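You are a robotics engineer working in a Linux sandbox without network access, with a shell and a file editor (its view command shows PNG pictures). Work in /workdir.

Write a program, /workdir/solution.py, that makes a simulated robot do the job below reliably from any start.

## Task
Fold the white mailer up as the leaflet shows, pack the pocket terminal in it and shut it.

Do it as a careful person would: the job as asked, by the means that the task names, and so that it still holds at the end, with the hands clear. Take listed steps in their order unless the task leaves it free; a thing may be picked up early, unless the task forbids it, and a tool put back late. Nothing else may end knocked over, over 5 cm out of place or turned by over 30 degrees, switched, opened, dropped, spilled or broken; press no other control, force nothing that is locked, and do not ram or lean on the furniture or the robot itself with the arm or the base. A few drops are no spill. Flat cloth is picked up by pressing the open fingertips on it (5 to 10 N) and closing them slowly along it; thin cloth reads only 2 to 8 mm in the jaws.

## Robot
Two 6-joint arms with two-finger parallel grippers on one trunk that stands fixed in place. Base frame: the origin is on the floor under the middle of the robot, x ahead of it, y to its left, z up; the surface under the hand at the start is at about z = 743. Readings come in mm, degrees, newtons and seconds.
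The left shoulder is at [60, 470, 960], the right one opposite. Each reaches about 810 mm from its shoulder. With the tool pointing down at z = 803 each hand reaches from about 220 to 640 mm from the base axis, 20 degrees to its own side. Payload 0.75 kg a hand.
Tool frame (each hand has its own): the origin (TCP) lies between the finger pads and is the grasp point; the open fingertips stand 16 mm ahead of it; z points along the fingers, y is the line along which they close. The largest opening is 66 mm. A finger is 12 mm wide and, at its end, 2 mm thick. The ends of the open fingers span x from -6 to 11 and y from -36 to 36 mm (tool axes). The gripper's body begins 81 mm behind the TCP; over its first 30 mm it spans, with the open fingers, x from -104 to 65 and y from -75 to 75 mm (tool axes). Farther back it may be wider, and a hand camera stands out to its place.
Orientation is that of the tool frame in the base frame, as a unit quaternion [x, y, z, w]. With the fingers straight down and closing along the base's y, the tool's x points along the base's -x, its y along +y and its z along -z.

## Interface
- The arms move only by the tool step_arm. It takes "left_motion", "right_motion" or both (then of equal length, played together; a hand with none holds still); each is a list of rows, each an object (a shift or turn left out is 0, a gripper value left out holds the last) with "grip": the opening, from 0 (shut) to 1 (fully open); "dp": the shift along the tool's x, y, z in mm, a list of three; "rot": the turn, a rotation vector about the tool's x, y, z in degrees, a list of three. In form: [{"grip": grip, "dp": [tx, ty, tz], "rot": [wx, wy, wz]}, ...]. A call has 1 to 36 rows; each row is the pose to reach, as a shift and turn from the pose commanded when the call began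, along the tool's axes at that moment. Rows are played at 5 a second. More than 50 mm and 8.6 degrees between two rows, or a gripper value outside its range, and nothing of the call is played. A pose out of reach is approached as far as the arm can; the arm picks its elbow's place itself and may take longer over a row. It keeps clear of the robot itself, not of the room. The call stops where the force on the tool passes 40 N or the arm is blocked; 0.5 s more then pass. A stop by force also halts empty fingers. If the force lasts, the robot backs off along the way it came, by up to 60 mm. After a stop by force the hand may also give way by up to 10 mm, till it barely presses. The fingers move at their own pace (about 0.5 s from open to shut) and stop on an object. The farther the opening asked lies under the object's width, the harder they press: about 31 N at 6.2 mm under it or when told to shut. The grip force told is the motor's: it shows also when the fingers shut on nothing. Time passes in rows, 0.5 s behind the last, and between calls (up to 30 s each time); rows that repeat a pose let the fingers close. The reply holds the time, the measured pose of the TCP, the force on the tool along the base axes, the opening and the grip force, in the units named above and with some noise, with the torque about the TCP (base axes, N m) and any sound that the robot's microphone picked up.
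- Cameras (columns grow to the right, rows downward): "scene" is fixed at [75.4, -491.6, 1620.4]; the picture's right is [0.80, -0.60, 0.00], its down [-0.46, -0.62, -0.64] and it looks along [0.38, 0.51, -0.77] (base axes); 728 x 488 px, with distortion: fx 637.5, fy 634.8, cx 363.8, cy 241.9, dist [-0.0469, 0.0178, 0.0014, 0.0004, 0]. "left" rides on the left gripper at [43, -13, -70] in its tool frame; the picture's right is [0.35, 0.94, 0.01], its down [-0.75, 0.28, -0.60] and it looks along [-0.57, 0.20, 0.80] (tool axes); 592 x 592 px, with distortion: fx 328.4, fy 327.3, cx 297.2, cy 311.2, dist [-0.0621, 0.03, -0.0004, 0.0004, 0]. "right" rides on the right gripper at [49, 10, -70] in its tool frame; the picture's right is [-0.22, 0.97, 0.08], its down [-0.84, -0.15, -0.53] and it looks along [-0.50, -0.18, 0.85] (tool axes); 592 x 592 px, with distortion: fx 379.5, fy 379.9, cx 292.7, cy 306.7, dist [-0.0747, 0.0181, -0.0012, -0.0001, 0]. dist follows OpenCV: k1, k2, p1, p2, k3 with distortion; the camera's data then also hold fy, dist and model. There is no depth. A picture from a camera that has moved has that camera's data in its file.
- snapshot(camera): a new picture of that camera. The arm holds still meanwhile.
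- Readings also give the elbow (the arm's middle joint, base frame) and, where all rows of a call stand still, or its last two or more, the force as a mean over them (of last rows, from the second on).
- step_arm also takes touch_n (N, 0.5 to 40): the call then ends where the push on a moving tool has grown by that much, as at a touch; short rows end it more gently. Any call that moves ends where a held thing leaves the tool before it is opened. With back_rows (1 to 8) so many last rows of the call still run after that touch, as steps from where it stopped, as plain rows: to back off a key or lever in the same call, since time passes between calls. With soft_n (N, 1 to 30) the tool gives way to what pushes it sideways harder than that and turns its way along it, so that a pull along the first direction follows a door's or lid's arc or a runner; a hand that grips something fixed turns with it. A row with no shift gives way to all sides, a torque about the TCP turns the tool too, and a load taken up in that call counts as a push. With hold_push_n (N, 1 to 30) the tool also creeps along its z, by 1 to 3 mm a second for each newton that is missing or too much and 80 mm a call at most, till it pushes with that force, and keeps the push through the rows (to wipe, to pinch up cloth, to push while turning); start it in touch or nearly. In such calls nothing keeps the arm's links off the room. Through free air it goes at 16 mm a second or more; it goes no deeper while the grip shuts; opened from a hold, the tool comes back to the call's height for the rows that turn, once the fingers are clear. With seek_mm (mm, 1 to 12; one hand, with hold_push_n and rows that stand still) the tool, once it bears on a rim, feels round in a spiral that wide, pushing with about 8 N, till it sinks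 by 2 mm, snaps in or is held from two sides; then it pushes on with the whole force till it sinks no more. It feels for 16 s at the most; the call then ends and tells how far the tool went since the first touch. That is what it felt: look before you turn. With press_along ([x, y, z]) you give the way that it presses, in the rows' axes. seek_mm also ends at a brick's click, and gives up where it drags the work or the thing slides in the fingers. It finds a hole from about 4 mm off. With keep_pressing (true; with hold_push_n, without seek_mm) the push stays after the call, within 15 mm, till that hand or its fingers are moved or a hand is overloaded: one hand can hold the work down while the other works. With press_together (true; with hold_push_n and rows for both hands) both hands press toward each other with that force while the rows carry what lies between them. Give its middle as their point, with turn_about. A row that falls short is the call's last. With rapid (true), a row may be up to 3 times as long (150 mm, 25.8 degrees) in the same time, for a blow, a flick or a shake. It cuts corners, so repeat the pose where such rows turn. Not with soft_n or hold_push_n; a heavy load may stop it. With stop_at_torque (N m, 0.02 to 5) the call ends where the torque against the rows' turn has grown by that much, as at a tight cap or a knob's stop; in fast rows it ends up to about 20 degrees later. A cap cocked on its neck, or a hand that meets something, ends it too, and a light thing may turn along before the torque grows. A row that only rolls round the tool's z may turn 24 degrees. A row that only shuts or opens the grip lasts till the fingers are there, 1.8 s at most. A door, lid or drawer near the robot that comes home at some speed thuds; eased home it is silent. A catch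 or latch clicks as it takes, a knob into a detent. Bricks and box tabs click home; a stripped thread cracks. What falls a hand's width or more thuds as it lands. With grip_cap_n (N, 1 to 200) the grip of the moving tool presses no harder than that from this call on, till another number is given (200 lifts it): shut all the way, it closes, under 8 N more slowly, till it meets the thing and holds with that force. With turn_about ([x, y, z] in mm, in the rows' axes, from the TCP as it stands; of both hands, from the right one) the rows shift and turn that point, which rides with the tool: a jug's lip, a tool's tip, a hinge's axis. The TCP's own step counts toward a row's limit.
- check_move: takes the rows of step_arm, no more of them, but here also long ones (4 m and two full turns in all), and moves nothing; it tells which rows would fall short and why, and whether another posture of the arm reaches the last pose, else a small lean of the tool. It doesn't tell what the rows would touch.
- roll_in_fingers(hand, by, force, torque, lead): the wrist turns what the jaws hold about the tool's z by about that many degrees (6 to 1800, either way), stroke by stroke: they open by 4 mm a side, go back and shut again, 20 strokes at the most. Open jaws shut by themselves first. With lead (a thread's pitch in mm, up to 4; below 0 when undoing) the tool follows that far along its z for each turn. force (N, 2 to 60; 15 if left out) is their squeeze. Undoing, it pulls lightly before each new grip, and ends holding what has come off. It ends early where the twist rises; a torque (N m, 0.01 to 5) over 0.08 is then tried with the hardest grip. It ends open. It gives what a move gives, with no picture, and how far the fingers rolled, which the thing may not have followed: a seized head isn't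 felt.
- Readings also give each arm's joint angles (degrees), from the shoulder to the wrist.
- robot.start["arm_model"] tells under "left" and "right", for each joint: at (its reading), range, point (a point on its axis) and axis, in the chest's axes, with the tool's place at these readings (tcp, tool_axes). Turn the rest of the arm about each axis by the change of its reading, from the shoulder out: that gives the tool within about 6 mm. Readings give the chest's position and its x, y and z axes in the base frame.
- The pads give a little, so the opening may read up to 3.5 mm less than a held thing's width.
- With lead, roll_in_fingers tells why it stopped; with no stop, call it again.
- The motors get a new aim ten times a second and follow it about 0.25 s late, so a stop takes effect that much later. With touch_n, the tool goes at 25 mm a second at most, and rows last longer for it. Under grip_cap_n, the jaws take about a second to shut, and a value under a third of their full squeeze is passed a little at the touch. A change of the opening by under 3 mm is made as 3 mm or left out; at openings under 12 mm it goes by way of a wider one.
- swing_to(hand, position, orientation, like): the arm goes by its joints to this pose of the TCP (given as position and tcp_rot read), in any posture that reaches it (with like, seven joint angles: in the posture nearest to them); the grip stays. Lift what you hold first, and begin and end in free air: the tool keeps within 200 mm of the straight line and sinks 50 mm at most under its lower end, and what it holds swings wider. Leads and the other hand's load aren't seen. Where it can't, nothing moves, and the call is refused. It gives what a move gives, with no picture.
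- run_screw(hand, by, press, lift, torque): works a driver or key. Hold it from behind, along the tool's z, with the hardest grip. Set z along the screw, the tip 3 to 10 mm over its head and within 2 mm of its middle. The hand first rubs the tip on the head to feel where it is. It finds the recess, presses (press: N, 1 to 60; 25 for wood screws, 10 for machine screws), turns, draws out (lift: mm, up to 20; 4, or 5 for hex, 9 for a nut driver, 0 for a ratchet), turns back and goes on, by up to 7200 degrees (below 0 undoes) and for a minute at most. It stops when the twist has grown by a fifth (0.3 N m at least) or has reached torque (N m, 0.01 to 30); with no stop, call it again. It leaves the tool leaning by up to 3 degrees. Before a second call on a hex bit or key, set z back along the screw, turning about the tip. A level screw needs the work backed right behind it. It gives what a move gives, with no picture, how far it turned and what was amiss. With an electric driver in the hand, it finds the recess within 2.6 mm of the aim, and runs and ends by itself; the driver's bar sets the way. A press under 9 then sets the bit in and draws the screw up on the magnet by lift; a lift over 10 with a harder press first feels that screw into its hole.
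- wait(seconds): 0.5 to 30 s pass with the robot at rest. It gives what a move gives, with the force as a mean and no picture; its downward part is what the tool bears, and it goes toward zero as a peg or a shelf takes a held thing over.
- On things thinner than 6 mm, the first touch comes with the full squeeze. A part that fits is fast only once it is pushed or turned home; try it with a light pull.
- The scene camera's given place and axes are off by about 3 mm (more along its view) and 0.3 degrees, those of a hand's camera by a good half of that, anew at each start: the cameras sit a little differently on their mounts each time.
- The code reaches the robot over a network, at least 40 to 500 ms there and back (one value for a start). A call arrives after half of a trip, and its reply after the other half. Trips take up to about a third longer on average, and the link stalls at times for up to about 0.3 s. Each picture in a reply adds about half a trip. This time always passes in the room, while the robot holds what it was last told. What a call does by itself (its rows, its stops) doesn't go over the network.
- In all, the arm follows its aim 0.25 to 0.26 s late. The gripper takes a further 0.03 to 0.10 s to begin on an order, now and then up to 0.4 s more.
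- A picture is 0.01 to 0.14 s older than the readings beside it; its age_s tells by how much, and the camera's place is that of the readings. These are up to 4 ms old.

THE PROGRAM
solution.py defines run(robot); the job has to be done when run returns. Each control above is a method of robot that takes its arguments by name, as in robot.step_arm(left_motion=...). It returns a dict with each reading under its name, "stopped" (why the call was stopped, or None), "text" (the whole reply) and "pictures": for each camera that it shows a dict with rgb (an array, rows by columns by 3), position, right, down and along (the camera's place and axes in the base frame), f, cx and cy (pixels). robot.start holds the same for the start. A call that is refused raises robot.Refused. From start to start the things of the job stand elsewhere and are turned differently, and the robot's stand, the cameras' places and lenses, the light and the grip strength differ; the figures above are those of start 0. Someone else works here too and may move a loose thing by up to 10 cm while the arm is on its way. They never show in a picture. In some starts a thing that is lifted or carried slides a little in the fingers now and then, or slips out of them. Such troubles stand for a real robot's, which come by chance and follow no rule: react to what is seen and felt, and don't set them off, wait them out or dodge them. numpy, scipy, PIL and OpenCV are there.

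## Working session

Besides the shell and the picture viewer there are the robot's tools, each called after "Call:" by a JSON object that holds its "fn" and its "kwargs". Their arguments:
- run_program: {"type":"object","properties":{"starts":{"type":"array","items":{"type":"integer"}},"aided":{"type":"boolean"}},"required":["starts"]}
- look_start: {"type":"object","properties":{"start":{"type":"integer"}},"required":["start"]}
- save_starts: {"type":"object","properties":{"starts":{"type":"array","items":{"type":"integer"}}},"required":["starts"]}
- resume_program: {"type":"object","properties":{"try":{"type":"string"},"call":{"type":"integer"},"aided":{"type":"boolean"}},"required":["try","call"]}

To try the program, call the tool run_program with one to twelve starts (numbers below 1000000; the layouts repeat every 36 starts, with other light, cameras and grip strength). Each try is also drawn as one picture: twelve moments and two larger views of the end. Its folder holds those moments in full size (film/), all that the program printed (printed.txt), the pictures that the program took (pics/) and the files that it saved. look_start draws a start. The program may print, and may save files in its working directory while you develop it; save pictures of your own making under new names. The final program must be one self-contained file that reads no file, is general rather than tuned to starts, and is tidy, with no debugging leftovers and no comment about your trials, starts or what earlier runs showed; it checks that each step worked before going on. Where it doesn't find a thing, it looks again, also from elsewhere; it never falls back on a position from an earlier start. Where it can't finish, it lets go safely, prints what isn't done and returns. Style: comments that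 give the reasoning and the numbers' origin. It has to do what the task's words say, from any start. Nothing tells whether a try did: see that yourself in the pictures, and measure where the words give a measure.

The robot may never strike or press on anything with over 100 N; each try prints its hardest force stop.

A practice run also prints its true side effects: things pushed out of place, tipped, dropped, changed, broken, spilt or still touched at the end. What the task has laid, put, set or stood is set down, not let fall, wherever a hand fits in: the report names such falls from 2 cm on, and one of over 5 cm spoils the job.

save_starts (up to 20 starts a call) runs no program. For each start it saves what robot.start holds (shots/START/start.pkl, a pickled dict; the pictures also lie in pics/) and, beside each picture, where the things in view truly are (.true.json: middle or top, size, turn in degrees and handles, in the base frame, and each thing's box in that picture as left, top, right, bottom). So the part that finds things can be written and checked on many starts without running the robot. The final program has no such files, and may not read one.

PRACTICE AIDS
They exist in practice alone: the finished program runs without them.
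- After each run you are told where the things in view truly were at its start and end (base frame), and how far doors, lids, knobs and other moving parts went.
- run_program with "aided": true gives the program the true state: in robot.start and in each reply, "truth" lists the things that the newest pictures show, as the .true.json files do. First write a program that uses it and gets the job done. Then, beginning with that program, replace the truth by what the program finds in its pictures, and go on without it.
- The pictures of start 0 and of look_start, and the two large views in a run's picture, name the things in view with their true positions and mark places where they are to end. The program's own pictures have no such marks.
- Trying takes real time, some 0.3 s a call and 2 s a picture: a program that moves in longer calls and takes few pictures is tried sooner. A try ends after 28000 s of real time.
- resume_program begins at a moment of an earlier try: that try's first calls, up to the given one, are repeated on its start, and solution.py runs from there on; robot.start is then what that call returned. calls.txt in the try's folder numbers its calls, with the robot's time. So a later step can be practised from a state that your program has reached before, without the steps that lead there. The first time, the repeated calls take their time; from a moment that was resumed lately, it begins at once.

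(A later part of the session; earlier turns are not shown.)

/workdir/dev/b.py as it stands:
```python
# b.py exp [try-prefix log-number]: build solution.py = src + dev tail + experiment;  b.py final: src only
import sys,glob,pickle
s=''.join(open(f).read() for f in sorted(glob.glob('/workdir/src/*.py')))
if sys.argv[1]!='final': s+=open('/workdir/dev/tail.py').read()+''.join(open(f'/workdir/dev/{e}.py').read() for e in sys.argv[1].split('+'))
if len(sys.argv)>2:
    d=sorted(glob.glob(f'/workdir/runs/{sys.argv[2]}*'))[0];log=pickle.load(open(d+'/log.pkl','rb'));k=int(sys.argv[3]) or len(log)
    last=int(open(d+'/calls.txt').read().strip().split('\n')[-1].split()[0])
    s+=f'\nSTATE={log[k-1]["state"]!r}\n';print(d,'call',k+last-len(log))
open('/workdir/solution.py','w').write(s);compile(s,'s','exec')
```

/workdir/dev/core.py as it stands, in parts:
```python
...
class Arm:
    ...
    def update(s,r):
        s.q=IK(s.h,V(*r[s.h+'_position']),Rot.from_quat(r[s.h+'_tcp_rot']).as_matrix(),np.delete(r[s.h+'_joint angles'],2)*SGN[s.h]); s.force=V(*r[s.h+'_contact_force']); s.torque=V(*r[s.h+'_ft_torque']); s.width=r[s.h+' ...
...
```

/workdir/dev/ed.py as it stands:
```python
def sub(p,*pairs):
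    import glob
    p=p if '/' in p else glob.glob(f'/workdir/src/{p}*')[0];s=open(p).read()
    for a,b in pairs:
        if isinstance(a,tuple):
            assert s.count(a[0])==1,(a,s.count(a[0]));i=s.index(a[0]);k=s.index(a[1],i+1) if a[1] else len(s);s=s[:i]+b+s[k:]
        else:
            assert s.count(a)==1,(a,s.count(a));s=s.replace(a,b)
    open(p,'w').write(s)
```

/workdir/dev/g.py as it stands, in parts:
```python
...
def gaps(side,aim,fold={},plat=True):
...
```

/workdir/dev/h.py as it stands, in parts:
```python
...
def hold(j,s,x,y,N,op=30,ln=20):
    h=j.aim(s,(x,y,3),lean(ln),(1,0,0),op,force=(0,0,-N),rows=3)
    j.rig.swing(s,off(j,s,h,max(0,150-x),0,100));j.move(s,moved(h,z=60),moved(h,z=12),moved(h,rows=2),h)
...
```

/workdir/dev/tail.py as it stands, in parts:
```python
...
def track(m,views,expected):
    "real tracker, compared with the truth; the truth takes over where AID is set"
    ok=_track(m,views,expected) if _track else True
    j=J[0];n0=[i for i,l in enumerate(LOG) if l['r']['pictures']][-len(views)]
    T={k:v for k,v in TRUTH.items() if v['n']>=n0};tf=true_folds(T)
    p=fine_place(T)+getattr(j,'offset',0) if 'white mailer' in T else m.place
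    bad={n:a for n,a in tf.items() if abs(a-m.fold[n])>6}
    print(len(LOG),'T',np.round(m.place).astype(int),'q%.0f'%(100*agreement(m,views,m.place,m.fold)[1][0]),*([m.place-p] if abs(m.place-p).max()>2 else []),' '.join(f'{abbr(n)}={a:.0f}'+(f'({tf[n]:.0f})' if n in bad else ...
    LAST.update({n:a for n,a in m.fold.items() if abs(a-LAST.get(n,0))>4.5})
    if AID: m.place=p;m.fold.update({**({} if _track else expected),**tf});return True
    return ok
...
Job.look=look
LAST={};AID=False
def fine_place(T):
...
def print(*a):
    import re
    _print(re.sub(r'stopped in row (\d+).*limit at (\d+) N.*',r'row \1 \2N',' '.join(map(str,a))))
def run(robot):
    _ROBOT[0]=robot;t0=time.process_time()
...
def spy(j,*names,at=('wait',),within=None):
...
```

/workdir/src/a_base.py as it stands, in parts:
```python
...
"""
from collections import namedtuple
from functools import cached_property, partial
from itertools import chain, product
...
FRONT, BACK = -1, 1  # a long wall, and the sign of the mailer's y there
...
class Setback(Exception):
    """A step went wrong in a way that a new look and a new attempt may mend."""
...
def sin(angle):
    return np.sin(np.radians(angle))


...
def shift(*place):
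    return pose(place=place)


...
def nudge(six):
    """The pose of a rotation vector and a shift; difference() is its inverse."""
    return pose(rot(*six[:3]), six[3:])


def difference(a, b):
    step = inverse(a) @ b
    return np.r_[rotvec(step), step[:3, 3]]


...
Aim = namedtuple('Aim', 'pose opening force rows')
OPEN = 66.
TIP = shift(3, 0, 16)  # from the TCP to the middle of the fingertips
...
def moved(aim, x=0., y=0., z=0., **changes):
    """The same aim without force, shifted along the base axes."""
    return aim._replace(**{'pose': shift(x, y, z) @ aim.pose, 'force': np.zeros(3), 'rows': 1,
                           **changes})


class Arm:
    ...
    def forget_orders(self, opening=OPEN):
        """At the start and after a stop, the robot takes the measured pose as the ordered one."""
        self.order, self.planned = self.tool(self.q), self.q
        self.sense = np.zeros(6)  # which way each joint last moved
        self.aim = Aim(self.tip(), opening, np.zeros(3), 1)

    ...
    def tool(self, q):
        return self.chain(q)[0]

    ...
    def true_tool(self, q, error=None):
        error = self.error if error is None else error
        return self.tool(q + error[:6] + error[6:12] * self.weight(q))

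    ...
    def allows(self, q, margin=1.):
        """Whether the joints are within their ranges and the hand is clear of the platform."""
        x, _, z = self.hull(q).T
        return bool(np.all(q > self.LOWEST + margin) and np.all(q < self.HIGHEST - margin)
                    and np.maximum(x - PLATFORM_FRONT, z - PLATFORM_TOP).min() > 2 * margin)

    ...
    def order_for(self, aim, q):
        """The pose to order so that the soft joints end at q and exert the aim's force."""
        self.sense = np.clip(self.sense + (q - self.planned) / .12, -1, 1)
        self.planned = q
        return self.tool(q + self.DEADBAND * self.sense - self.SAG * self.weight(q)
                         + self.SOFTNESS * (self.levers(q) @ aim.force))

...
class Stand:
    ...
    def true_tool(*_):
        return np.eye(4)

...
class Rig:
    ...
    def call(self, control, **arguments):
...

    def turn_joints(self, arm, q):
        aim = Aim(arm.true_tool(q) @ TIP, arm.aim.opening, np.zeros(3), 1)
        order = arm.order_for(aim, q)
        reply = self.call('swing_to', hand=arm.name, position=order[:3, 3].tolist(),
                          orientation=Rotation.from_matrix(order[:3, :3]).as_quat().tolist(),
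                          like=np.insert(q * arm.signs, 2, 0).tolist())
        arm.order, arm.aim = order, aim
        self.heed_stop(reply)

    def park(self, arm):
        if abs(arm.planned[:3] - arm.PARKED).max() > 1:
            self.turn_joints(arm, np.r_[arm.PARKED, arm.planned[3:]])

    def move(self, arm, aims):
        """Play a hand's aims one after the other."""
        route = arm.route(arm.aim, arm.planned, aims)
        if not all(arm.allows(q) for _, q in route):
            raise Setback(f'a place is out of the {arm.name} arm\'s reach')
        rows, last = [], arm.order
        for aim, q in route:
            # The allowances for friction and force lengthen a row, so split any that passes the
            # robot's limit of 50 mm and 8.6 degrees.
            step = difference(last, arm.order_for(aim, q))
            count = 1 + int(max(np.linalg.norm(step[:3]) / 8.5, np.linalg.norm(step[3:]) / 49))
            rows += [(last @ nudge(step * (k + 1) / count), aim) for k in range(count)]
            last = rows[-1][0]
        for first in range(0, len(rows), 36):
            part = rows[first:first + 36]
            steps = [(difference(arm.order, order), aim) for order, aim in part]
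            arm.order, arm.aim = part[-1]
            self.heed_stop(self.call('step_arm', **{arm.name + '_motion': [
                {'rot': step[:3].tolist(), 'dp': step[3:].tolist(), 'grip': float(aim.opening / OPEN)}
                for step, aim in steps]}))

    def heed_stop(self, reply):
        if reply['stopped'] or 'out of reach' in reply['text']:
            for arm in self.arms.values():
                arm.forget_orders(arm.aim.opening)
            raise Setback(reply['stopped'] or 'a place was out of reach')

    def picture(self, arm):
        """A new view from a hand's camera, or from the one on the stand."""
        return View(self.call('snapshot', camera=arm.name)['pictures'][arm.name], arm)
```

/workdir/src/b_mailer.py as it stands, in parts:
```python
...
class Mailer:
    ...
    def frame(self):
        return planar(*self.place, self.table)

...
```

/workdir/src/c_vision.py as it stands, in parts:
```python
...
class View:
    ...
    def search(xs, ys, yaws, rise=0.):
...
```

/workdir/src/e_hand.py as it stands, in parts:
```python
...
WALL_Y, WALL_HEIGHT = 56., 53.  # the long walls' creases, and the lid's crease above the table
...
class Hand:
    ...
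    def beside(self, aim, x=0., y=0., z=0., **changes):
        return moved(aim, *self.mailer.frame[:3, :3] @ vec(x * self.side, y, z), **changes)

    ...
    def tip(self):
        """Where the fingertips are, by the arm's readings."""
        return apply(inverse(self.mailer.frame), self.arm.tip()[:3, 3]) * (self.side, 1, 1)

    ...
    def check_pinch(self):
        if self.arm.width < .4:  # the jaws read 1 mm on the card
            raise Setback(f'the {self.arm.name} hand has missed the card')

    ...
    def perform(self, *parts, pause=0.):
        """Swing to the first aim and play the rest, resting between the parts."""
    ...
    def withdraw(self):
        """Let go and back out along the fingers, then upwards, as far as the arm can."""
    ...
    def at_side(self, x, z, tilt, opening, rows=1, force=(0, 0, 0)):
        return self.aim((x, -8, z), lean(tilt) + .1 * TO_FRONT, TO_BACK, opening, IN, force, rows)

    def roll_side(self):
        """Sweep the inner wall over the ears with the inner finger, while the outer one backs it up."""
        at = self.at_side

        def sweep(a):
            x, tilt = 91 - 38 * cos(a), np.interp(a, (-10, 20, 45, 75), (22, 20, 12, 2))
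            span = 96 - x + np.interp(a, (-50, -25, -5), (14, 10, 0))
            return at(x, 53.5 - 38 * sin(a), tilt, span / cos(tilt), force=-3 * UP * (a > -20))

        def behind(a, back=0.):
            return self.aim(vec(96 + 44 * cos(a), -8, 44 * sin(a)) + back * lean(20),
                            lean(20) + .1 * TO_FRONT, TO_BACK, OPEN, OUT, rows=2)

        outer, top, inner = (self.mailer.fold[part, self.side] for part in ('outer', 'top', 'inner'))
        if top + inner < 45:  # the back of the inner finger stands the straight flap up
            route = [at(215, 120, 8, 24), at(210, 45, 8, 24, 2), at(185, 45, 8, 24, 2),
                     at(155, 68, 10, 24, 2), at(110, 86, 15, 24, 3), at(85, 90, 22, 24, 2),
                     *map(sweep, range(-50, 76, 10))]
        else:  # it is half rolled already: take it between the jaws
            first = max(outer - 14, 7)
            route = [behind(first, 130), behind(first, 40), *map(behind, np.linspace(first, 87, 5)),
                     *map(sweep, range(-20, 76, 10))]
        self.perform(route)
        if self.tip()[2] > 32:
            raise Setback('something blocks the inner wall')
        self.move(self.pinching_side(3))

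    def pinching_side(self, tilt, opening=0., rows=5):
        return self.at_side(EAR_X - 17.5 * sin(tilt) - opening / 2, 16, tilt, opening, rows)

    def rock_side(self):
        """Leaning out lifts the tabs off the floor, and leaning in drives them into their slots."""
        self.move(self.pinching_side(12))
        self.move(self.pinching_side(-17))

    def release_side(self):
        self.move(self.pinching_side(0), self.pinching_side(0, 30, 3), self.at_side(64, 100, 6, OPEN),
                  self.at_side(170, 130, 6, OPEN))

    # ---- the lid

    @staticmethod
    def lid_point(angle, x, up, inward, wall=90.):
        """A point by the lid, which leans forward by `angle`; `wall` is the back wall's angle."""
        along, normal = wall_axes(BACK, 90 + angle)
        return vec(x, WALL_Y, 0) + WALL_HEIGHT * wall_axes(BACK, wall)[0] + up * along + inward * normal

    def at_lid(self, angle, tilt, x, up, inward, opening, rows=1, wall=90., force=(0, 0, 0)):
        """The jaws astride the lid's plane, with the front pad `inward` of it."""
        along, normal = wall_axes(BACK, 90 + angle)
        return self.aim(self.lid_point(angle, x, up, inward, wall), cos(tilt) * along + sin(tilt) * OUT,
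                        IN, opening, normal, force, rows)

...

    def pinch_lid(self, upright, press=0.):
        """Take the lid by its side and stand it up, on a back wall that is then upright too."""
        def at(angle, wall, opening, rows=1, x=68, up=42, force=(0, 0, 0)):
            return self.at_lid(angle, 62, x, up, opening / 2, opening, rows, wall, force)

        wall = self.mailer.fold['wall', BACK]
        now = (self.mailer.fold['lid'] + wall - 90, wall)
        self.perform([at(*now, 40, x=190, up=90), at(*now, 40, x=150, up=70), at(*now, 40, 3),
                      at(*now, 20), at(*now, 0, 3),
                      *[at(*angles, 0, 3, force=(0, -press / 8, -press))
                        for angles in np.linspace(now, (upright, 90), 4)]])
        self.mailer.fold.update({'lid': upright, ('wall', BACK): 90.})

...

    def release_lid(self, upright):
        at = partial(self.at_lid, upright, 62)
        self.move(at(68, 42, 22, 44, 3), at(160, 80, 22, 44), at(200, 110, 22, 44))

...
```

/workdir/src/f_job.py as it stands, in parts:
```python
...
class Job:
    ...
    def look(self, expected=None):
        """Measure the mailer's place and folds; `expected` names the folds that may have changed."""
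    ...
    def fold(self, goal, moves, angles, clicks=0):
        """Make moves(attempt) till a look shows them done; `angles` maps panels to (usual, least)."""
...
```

```bash
cd /workdir/dev
python - <<'E'
from ed import sub
sub('e',(("    def pinch_lid(self, upright, press=0.):","    def release_lid"),'''    def pinch_lid(self, upright, force=(0, 0, 0)):
        """Take the lid by its side and stand it up, on a back wall that is then upright too."""
        def at(angle, wall, opening, rows=1, x=68, up=42, force=(0, 0, 0)):
            return self.at_lid(angle, 62, x, up, opening / 2, opening, rows, wall, force)

        wall = self.mailer.fold['wall', BACK]
        now = (self.mailer.fold['lid'] + wall - 90, wall)
        self.perform([at(*now, 40, x=190, up=90), at(*now, 40, x=150, up=70), at(*now, 40, 3),
                      at(*now, 20), at(*now, 0, 3),
                      *[at(*angles, 0, 3, force=force) for angles in np.linspace(now, (upright, 90), 4)]])
        self.check_pinch()
        self.mailer.fold.update({'lid': upright, ('wall', BACK): 90.})

    def hold_back_wall(self):
        """Pull the wall to 92 degrees, where its ears meet the floor, and ease it back to 87."""
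        self.pinch_lid(0, force=(0, -1.2, -10))
        holding = self.arm.aim
        self.move(holding._replace(force=self.mailer.frame[:3, :3] @ (0, -6, -15), rows=4))
        goal = self.tip()[1] + WALL_HEIGHT * sin(5)
        self.move(self.beside(holding, 0, goal - WALL_Y, force=holding.force, rows=3))
        for _ in range(5):
            if abs(goal - self.tip()[1]) > 1:
                self.ease_back(.7 * (goal - self.tip()[1]))

    def ease_back(self, y):
        self.move(self.beside(self.arm.aim, 0, y, force=self.arm.aim.force, rows=2))

'''),
("""            raise Setback('something blocks the inner wall')
        self.move(self.pinching_side(3))
""","""            raise Setback('something blocks the inner wall')
"""),
(("    def rock_side(self):","    # ---- the lid"),'''    def rock_side(self):
        """Pinch the double wall and lean in: that shears the inner wall down into its slots."""
        self.move(self.pinching_side(5))
        if self.arm.width > 7:  # the tabs are stuck on the floor, and leaning out lifts them
            self.move(self.pinching_side(12))
        self.move(self.pinching_side(-17))
        # Open before leaning back, or the shear would pull the tabs out again.
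        self.move(self.arm.aim._replace(opening=16, rows=3), self.pinching_side(5, 16, 3))

    def release_side(self):
        self.move(self.at_side(72, 30, 5, 40, 2), self.at_side(64, 100, 6, OPEN),
                  self.at_side(170, 130, 6, OPEN))

'''))
sub('a',(("    def turn_joints(self, arm, q):","    def picture(self, arm):"),'''    def turn_joints(self, arm, q):
        aim = Aim(arm.true_tool(q) @ TIP, arm.aim.opening, np.zeros(3), 1)
        order = arm.order_for(aim, q)
        reply = self.call('swing_to', hand=arm.name, position=order[:3, 3].tolist(),
                          orientation=Rotation.from_matrix(order[:3, :3]).as_quat().tolist(),
                          like=np.insert(q * arm.signs, 2, 0).tolist())
        arm.order, arm.aim = order, aim
        self.heed_stop(arm, reply)

    def park(self, arm):
        if abs(arm.planned[:3] - arm.PARKED).max() > 1:
            self.turn_joints(arm, np.r_[arm.PARKED, arm.planned[3:]])

    def move(self, arm, aims):
        """Play a hand's aims one after the other."""
        route = arm.route(arm.aim, arm.planned, aims)
        if not all(arm.allows(q) for _, q in route):
            raise Setback(f'a place is out of the {arm.name} arm\\'s reach')
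        rows = [(arm.order_for(aim, q), aim) for aim, q in route]
        while rows:
            rows = self.short_rows(arm.order, rows)
            reply = self.play(arm, rows[:36])
            # Card that springs off a pad of open jaws is reported as lost; that is no reason to stop.
            lost = re.search(r'row (\\d+).*left the tool', reply['stopped'] or '')
            played = int(lost[1]) if lost else 36
            if lost and rows[played - 1][1].opening:
                self.renew_orders(arm)
                rows = rows[min(played, len(rows) - 1):]
            else:
                self.heed_stop(arm, reply)
                rows = rows[played:]

    @staticmethod
    def short_rows(last, rows):
        """Split the rows that pass the robot's limit of 50 mm and 8.6 degrees."""
        short = []
        for order, aim in rows:
            step = difference(last, order)
            count = 1 + int(max(np.linalg.norm(step[:3]) / 8.5, np.linalg.norm(step[3:]) / 49))
            short += [(last @ nudge(step * (k + 1) / count), aim) for k in range(count)]
            last = order
        return short

    def play(self, arm, rows):
        steps = [(difference(arm.order, order), aim) for order, aim in rows]
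        reply = self.call('step_arm', **{arm.name + '_motion': [
            {'rot': step[:3].tolist(), 'dp': step[3:].tolist(), 'grip': float(aim.opening / OPEN)}
            for step, aim in steps]})
        arm.order, arm.aim = rows[-1]
        return reply

    def renew_orders(self, stopped):
        """A stop makes both arms' measured poses the ordered ones; the other has to keep its hold."""
        for arm in self.arms.values():
            order, arm.order = arm.order, arm.tool(arm.q)
            if arm is not stopped:
                self.play(arm, self.short_rows(arm.order, [(order, arm.aim)] * 2))

    def heed_stop(self, arm, reply):
        if reply['stopped']:
            self.renew_orders(arm)
        if reply['stopped'] or 'out of reach' in reply['text']:
            arm.forget_orders(arm.aim.opening)
            raise Setback(reply['stopped'] or 'a place was out of reach')

'''),("from collections import namedtuple\n","import re\nfrom collections import namedtuple\n"))
E
grep -h -o "[^;]*out of reach[^']*" ../runs/*/printed.txt | sort | uniq -c | sort -rn | head -8; grep -h -o "stopped[^']*" ../runs/*/printed.txt | sed 's/[0-9]\+/N/g' | sort | uniq -c | sort -rn | head -12; grep -h -o "refused.*" ../runs/*/printed.txt | sed 's/[0-9]\+/N/g' | sort | uniq -c | sort -rn | head
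```

```text
      4     raise Setback(f'the arm was stopped: {reply["stopped"] or "out of reach"}
      2 <run_path>.Setback: the arm was stopped: out of reach
      1  short by 5.0 mm and 0.0 degrees)", "right hand out of reach, approached as far as the arm can: row 7 (row 7: the arm would meet the robot
      1   !! play ['left hand out of reach, approached as far as the arm can: row 30 (row 30: joint 2 at its end (1 is at the shoulder); short by 8.0 mm and 6.0 degrees)
      1   !! 7 ["right hand out of reach, approached as far as the arm can: row 2 (row 2: the arm would meet the robot
      1   !! 7 ["right hand out of reach, approached as far as the arm can: row 1 (row 1: the arm would meet the robot
      1   !! 3 ["left hand out of reach, approached as far as the arm can: row 7 (row 7: the arm would meet the robot
      1   !! 15 ['right hand out of reach, approached as far as the arm can: row 4 (row 4: joint 6 at its end (1 is at the shoulder); short by 12.0 mm and 4.0 degrees)
     16 stopped: stopped in row N (left hand): the force on the tool passed its limit at N N (the readings are from after the stop); the commanded pose is now the measured one
     15 stopped: stopped in row N (right hand): the force on the tool passed its limit at N N (the readings are from after the stop); the commanded pose is now the measured one
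     11 stopped: row N NN
      5 stopped
      4 stopped: {reply["stopped"] or "out of reach"}
      3 stopped in row N (right hand): the held thing left the tool; the commanded pose is now the measured one
      2 stopped: out of reach
      2 stopped in row N (right hand): the force on the tool passed its limit at N N (the readings are from after the stop); the commanded pose is now the measured one
      1 stopped: stopped (left hand): the force on the tool passed its limit at N N (the readings are from after the stop); the commanded pose is now the measured one
      1 stopped (left hand): the force on the tool passed its limit at N N (the readings are from after the stop); the commanded pose is now the measured one
      1 refused: it found no way there; nothing moved
```

```bash
cd /workdir/dev && grep -h "out of reach, appr" ../runs/*/printed.txt | cut -c1-420 | head -4; cat d2.py
```

```text
  !! play ['left hand out of reach, approached as far as the arm can: row 30 (row 30: joint 2 at its end (1 is at the shoulder); short by 8.0 mm and 6.0 degrees)']
  !! 3 ["left hand out of reach, approached as far as the arm can: row 7 (row 7: the arm would meet the robot's body; short by 5.0 mm and 0.0 degrees)", "right hand out of reach, approached as far as the arm can: row 7 (row 7: the arm would meet the robot's body; short by 7.0 mm and 0.0 degrees)"]
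  !! 7 ["right hand out of reach, approached as far as the arm can: row 1 (row 1: the arm would meet the robot's body; short by 23.0 mm and 1.0 degrees)"]
  !! 7 ["right hand out of reach, approached as far as the arm can: row 2 (row 2: the arm would meet the robot's body; short by 33.0 mm and 0.0 degrees)"]
exec(open('dry.py').read().split('if __name__')[0])
dry((362,55,-88))
for p in ((387,55,-88),(350,45,-84),(350,65,-92),(350,65,-84),(398,45,-92),(398,65,-84)): dry(p,False)
```

```bash
cd /workdir/dev && python - <<'E'
from ed import sub
sub('a',('''    """A step went wrong in a way that a new look and a new attempt may mend."""
''','''    """A step went wrong in a way that a new look and a new attempt may mend."""


class Refusal(Setback):
    """The robot has refused a call, and nothing has moved."""
'''),("raise Setback(f'{control} was refused","raise Refusal(f'{control} was refused"),
("        self.clicks = 0\n","        self.clicks = 0\n        self.last_moved = None\n"),
("""    def heed_stop(self, arm, reply):
""","""    def heed_stop(self, arm, reply):
        self.last_moved = arm
"""),("from collections import namedtuple\n","from collections import namedtuple\nfrom contextlib import suppress\n"))
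sub('e',(("        if min(gaps) < min(gaps[0]","    def perform"),'''        if min(gaps) >= min(gaps[0], gaps[-1], 40) - 10:
            with suppress(Refusal):
                return self.rig.turn_joints(arm, q)
        self.rig.park(arm)  # on the direct way the hand would dip, so turn it aloft
        self.rig.turn_joints(arm, np.r_[arm.PARKED, q[3:]])
        self.rig.turn_joints(arm, q)

'''),("shift(0, 0, 15) @ here.pose @ shift(0, 0, -60))","shift(0, 0, 15) @ here.pose @ shift(0, 0, -60),\n                             opening=max(ajar.opening, 45))"))
sub('f',("""        for hand in self.hands.values():
            hand.withdraw()
""","""        \"\"\"The hand at work goes first, while the other one still holds the mailer.\"\"\"
        for hand in sorted(self.hands.values(), key=lambda hand: hand.arm is not self.rig.last_moved):
            hand.withdraw()
"""))
E
cat > x.py <<'E'
def main(j):
    j.look({('outer',1):44})
    spy(j,'ROW','RWT','RIW','BW','FW','LOW','LWT','LIW',at=('step_arm',),within=('hold_back_wall','rock_side','release_side'))
    steps(j,15,16)
E
python b.py x 071_start10 241
```

```text
/workdir/runs/071_start10 call 241
```

Call:
{"fn": "resume_program", "kwargs": {"try": "071_start10", "call": 241, "aided": true}}

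```text
start 10: the program ran to its end; ended at 593 s after 71 calls; force stops 0; side effects: none; picture: runs/074_start10/film.png
truly, at the start (base frame, mm): white mailer middle [351.0, 158.0, 748.0], turned -90.0 degrees; pocket terminal middle [478.0, -153.0, 760.0], turned 125.0 degrees; white mailer inside top [355.0, 158.0, 749.0], turned -90.0 degrees; white mailer right inner wall middle [350.0, -21.0, 748.0], turned to 0.0 degrees (shut 90.0, open 0.0); white mailer right wall top middle [350.0, 7.0, 748.0], turned to 0.0 degrees (shut 90.0, open 0.0); white mailer right outer wall middle [350.0, 36.0, 748.0], turned to 0.0 degrees (shut 90.0, open 0.0); white mailer left outer wall middle [351.0, 280.0, 748.0], turned to 0.0 degrees (shut 90.0, open 0.0); white mailer left wall top middle [351.0, 308.0, 748.0], turned to 0.0 degrees (shut 90.0, open 0.0); white mailer right front ear middle [270.0, 40.0, 748.0], turned to -0.0 degrees (shut 90.0, open 0.0); white mailer left front ear middle [271.0, 276.0, 748.0], turned to -0.0 degrees (shut 90.0, open 0.0); white mailer right back ear middle [431.0, 40.0, 748.0], turned to 0.0 degrees (shut 90.0, open 0.0); white mailer left back ear middle [432.0, 275.0, 748.0], turned to 0.0 degrees (shut 90.0, open 0.0); white mailer front wall middle [269.0, 158.0, 748.0], turned to 0.0 degrees (shut 90.0, open 0.0); white mailer left inner wall middle [351.0, 336.0, 748.0], turned to 0.0 degrees (shut 90.0, open 0.0); white mailer back wall middle [433.0, 157.0, 748.0], turned to -0.0 degrees (shut 90.0, open 0.0); white mailer left lid wing middle [516.0, 264.0, 748.0], turned to 0.0 degrees (shut 90.0, open 0.0)
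truly, at the end (base frame, mm): white mailer middle [359.0, 53.0, 748.0], turned -87.0 degrees; pocket terminal middle [532.0, -226.0, 760.0], turned 0.0 degrees; white mailer inside top [363.0, 53.0, 749.0], turned -87.0 degrees; white mailer left lid wing middle [410.0, 162.0, 857.0], turned to -1.2 degrees (shut 90.0, open 0.0); white mailer right lid wing middle [421.0, -51.0, 857.0], turned to -0.8 degrees (shut 90.0, open 0.0); white mailer right wall top middle [364.0, -41.0, 800.0], turned to 89.8 degrees (shut 90.0, open 0.0); white mailer left wall top middle [354.0, 146.0, 800.0], turned to 88.4 degrees (shut 90.0, open 0.0); white mailer tuck flap middle [415.0, 56.0, 932.0], turned to 0.0 degrees (shut 90.0, open 0.0); white mailer right outer wall middle [364.0, -43.0, 774.0], turned to 89.5 degrees (shut 90.0, open 0.0); white mailer left outer wall middle [354.0, 149.0, 774.0], turned to 89.5 degrees (shut 90.0, open 0.0); white mailer right inner wall middle [363.0, -38.0, 774.0], turned to 89.8 degrees (shut 90.0, open 0.0); white mailer right back ear middle [395.0, -39.0, 772.0], turned to 89.5 degrees (shut 90.0, open 0.0); white mailer left back ear middle [386.0, 148.0, 772.0], turned to 89.5 degrees (shut 90.0, open 0.0); white mailer left inner wall middle [354.0, 144.0, 774.0], turned to 92.0 degrees (shut 90.0, open 0.0); white mailer right front ear middle [332.0, -42.0, 772.0], turned to 89.5 degrees (shut 90.0, open 0.0); white mailer lid middle [415.0, 56.0, 854.0], turned to 1.0 degrees (shut 90.0, open 0.0)
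truly, parts that move: white mailer right inner wall turns from 90 (shut) to 0 (open) degrees: 0 at the start, 0 to 105.7 on the way, 89.8 at the end; white mailer right wall top turns from 90 (shut) to 0 (open) degrees: 0 at the start, 0 to 102.4 on the way, 89.8 at the end; white mailer right outer wall turns from 90 (shut) to 0 (open) degrees: 0 at the start, 0 to 90.5 on the way, 89.5 at the end; white mailer left outer wall turns from 90 (shut) to 0 (open) degrees: 0 at the start, 0 to 90.5 on the way, 89.5 at the end; white mailer left wall top turns from 90 (shut) to 0 (open) degrees: 0 at the start, 0 to 102.8 on the way, 88.4 at the end; white mailer right front ear turns from 90 (shut) to 0 (open) degrees: -0 at the start, -0 to 94.7 on the way, 89.5 at the end; white mailer left front ear turns from 90 (shut) to 0 (open) degrees: -0 at the start, -0 to 97.1 on the way, 89.5 at the end; white mailer right back ear turns from 90 (shut) to 0 (open) degrees: 0 at the start, 0 to 92.4 on the way, 89.5 at the end
3 T [367  51 -87] q80 FW=86 BW=69 LOW=42 LFE=98 LBE=93 ROW=42 RFE=92 RBE=93  
5    FW=86 BW=90 LOW=41 LWT=1 LIW=1 ROW=41? RWT=1 RIW=1 [-7  1 -1] l [124 -61 -37] [2 1 7] w1 r [ 0 -1 -1] [ 2 -2  0] w66
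9    FW=86 BW=92 LOW=41 LWT=1 LIW=1 ROW=41? RWT=1 RIW=1 [-7  1 -1] l [ 2 -7 -1] [ 1  4 12] w1 r [ 0 -1 -1] [ 2 -3  0] w66
13    FW=86 BW=92 LOW=41 LWT=1 LIW=1 ROW=41? RWT=1 RIW=1 [-7  1 -1] l [ 2 -7 -1] [2 2 7] w1 r [ 0 -1 -1] [ 2 -2 -1] w66
17    FW=86 BW=88 LOW=41 LWT=1 LIW=1 ROW=41? RWT=1 RIW=1 [-7  1 -1] l [ 2  0 -1] [ 0 -1 11] w1 r [ 0 -1 -1] [ 1 -2  1] w66
23    FW=87 BW=88 LOW=41 LWT=1 LIW=1 ROW=90 RWT=75 RIW=106 [-7  1 -1] l [ 1 -3 -1] [ 1 -1 11] w1 r [4 0 1] [-3  1  1] w6
  !! 27 ['heard: click, click']
27    FW=87 BW=87 LOW=41 LWT=1 LIW=1 ROW=90 RWT=88 RIW=92 [-6  1  0] l [ 0 -2 -1] [-4 -4 14] w1 r [1 1 6] [ 4 -2  3] w10
31    FW=87 BW=87 LOW=41 LWT=1 LIW=1 ROW=90 RWT=88 RIW=92 [-6  1  0] l [ 0 -2 -1] [ 0 -1 12] w1 r [-5  1 -2] [-3  2 -1] w16
35    FW=87 BW=87 LOW=41 LWT=1 LIW=1 ROW=90 RWT=88 RIW=92 [-6  1  0] l [ 0 -2 -1] [-1 -1 11] w1 r [111   3 112] [-1  2  0] w66
45 T [362  52 -87] q83 BW=90 ROW=89 RWT=52(88) RIW=91  
50    FW=89 BW=88 LOW=90 LWT=78 LIW=103 ROW=89 RWT=90 RIW=90 [-3 -1  0] l [-5  1  0] [4 3 0] w6 r [ 1 -3 -2] [ 1 -2  7] w1
  !! 54 ['heard: click, click']
54    FW=89 BW=88 LOW=90 LWT=88 LIW=92 ROW=89? RWT=90 RIW=90 [-2  0  0] l [-3  2  3] [-4 -2  5] w11 r [ 1 -3 -1] [ 4 -1  7] w1
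58    FW=90 BW=89 LOW=90 LWT=88 LIW=92 ROW=89? RWT=90 RIW=90 [-3  0  0] l [ 5  0 -2] [ 2  1 -2] w16 r [ 1 -3 -1] [ 2 -1  4] w1
62    FW=90 BW=89 LOW=90 LWT=88 LIW=92 ROW=89? RWT=90 RIW=90 [-3  0  0] l [-111   -1  111] [1 2 0] w66 r [ 1 -3 -1] [ 2 -1  5] w1
71 T [360  51 -87] q80 LOW=88 LWT=60(88) LIW=90 RWT=90  
cpu 9
```

```bash
cd /workdir/dev; python b.py final
```

```text
(no output)
```

Call:
{"fn": "run_program", "kwargs": {"starts": [11]}}

```text
start 11: the program ran to its end; ended at 897 s after 392 calls; force stops 0; side effects: none; picture: runs/075_start11/film.png
truly, at the start (base frame, mm): white mailer middle [345.0, 222.0, 739.0], turned -109.0 degrees; pocket terminal middle [436.0, -29.0, 751.0], turned -25.0 degrees; white mailer inside top [349.0, 221.0, 740.0], turned -109.0 degrees; lower shell middle [394.0, -589.0, 752.0], turned -76.0 degrees; white mailer left inner wall middle [403.0, 391.0, 739.0], turned to 0.0 degrees (shut 90.0, open 0.0); white mailer left wall top middle [394.0, 364.0, 739.0], turned to 0.0 degrees (shut 90.0, open 0.0); white mailer left outer wall middle [385.0, 337.0, 739.0], turned to 0.0 degrees (shut 90.0, open 0.0); tested board middle [514.0, -449.0, 759.0], turned -91.0 degrees; white mailer left front ear middle [307.0, 360.0, 739.0], turned to -0.0 degrees (shut 90.0, open 0.0); board rest middle [514.0, -449.0, 745.0], turned -91.0 degrees; white mailer left back ear middle [460.0, 308.0, 739.0], turned to 0.0 degrees (shut 90.0, open 0.0); aerial frame middle [280.0, -439.0, 743.0], turned -114.0 degrees; round speaker middle [373.0, -378.0, 742.0], turned -88.0 degrees; white mailer front wall middle [268.0, 248.0, 739.0], turned to 0.0 degrees (shut 90.0, open 0.0); white mailer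 left lid wing middle [536.0, 270.0, 739.0], turned to 0.0 degrees (shut 90.0, open 0.0); white mailer back wall middle [423.0, 195.0, 739.0], turned to -0.0 degrees (shut 90.0, open 0.0)
truly, at the end (base frame, mm): white mailer left wall top middle [361.0, 145.0, 791.0], turned to 87.8 degrees (shut 90.0, open 0.0); white mailer right wall top middle [376.0, -42.0, 791.0], turned to 88.2 degrees (shut 90.0, open 0.0); white mailer left lid wing middle [360.0, 140.0, 769.0], turned to 87.9 degrees (shut 90.0, open 0.0); white mailer right lid wing middle [374.0, -36.0, 769.0], turned to 87.9 degrees (shut 90.0, open 0.0); white mailer left outer wall middle [361.0, 148.0, 765.0], turned to 89.5 degrees (shut 90.0, open 0.0); white mailer right outer wall middle [376.0, -44.0, 765.0], turned to 89.5 degrees (shut 90.0, open 0.0); white mailer left inner wall middle [361.0, 143.0, 766.0], turned to 92.3 degrees (shut 90.0, open 0.0); white mailer right inner wall middle [376.0, -39.0, 766.0], turned to 91.9 degrees (shut 90.0, open 0.0); white mailer lid middle [368.0, 52.0, 789.0], turned to 90.7 degrees (shut 90.0, open 0.0); white mailer back wall middle [424.0, 56.0, 765.0], turned to 91.5 degrees (shut 90.0, open 0.0); white mailer front wall middle [312.0, 47.0, 765.0], turned to 89.0 degrees (shut 90.0, open 0.0); white mailer tuck flap middle [314.0, 48.0, 764.0], turned to 88.8 degrees (shut 90.0, open 0.0); stripe reader middle [326.0, -335.0, 743.0], turned -75.0 degrees; flat battery middle [432.0, -344.0, 743.0], turned -143.0 degrees; round speaker middle [373.0, -378.0, 742.0], turned -88.0 degrees; mailer leaflet middle [718.0, 183.0, 871.0], turned -91.0 degrees
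truly, parts that move: white mailer left inner wall turns from 90 (shut) to 0 (open) degrees: 0 at the start, 0 to 107.7 on the way, 92.3 at the end; white mailer left wall top turns from 90 (shut) to 0 (open) degrees: 0 at the start, -0.5 to 100.7 on the way, 87.8 at the end; white mailer left outer wall turns from 90 (shut) to 0 (open) degrees: 0 at the start, 0 to 90.5 on the way, 89.5 at the end; white mailer left front ear turns from 90 (shut) to 0 (open) degrees: -0 at the start, -52.8 to 172 on the way, 89.5 at the end; white mailer left back ear turns from 90 (shut) to 0 (open) degrees: 0 at the start, -7.1 to 165.3 on the way, 89.5 at the end; white mailer front wall turns from 90 (shut) to 0 (open) degrees: 0 at the start, 0 to 156 on the way, 89 at the end; white mailer left lid wing turns from 90 (shut) to 0 (open) degrees: 0 at the start, -1.6 to 88.1 on the way, 87.9 at the end; white mailer back wall turns from 90 (shut) to 0 (open) degrees: -0 at the start, -0 to 143.5 on the way, 91.5 at the end
bringing the blank between the hands: the left arm has no posture for the push
Done: the terminal is in the folded mailer, and its lid is shut.
```

```bash
cd /workdir/dev && cp -r ../src ../bak/src075 && cp ../solution.py ../bak/solution075.py; ls ../runs | tail -3; python - <<'E'
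from ed import sub
sub('/workdir/dev/tail.py',("    bad={n:a for n,a in tf.items() if abs(a-m.fold[n])>6}\n","    bad={n:a for n,a in tf.items() if abs(a-m.fold[n])>7 and (abs(a-BAD.get(n,999))>3 or abs(m.fold[n]-LAST.get(n,0))>4.5)};BAD.update(bad)\n"),("LAST={};AID=False","LAST={};BAD={};AID=False"))
E
echo 'def main(j): steps(j)' > x.py && python b.py x
```

```text
073_start10
074_start10
075_start11
```

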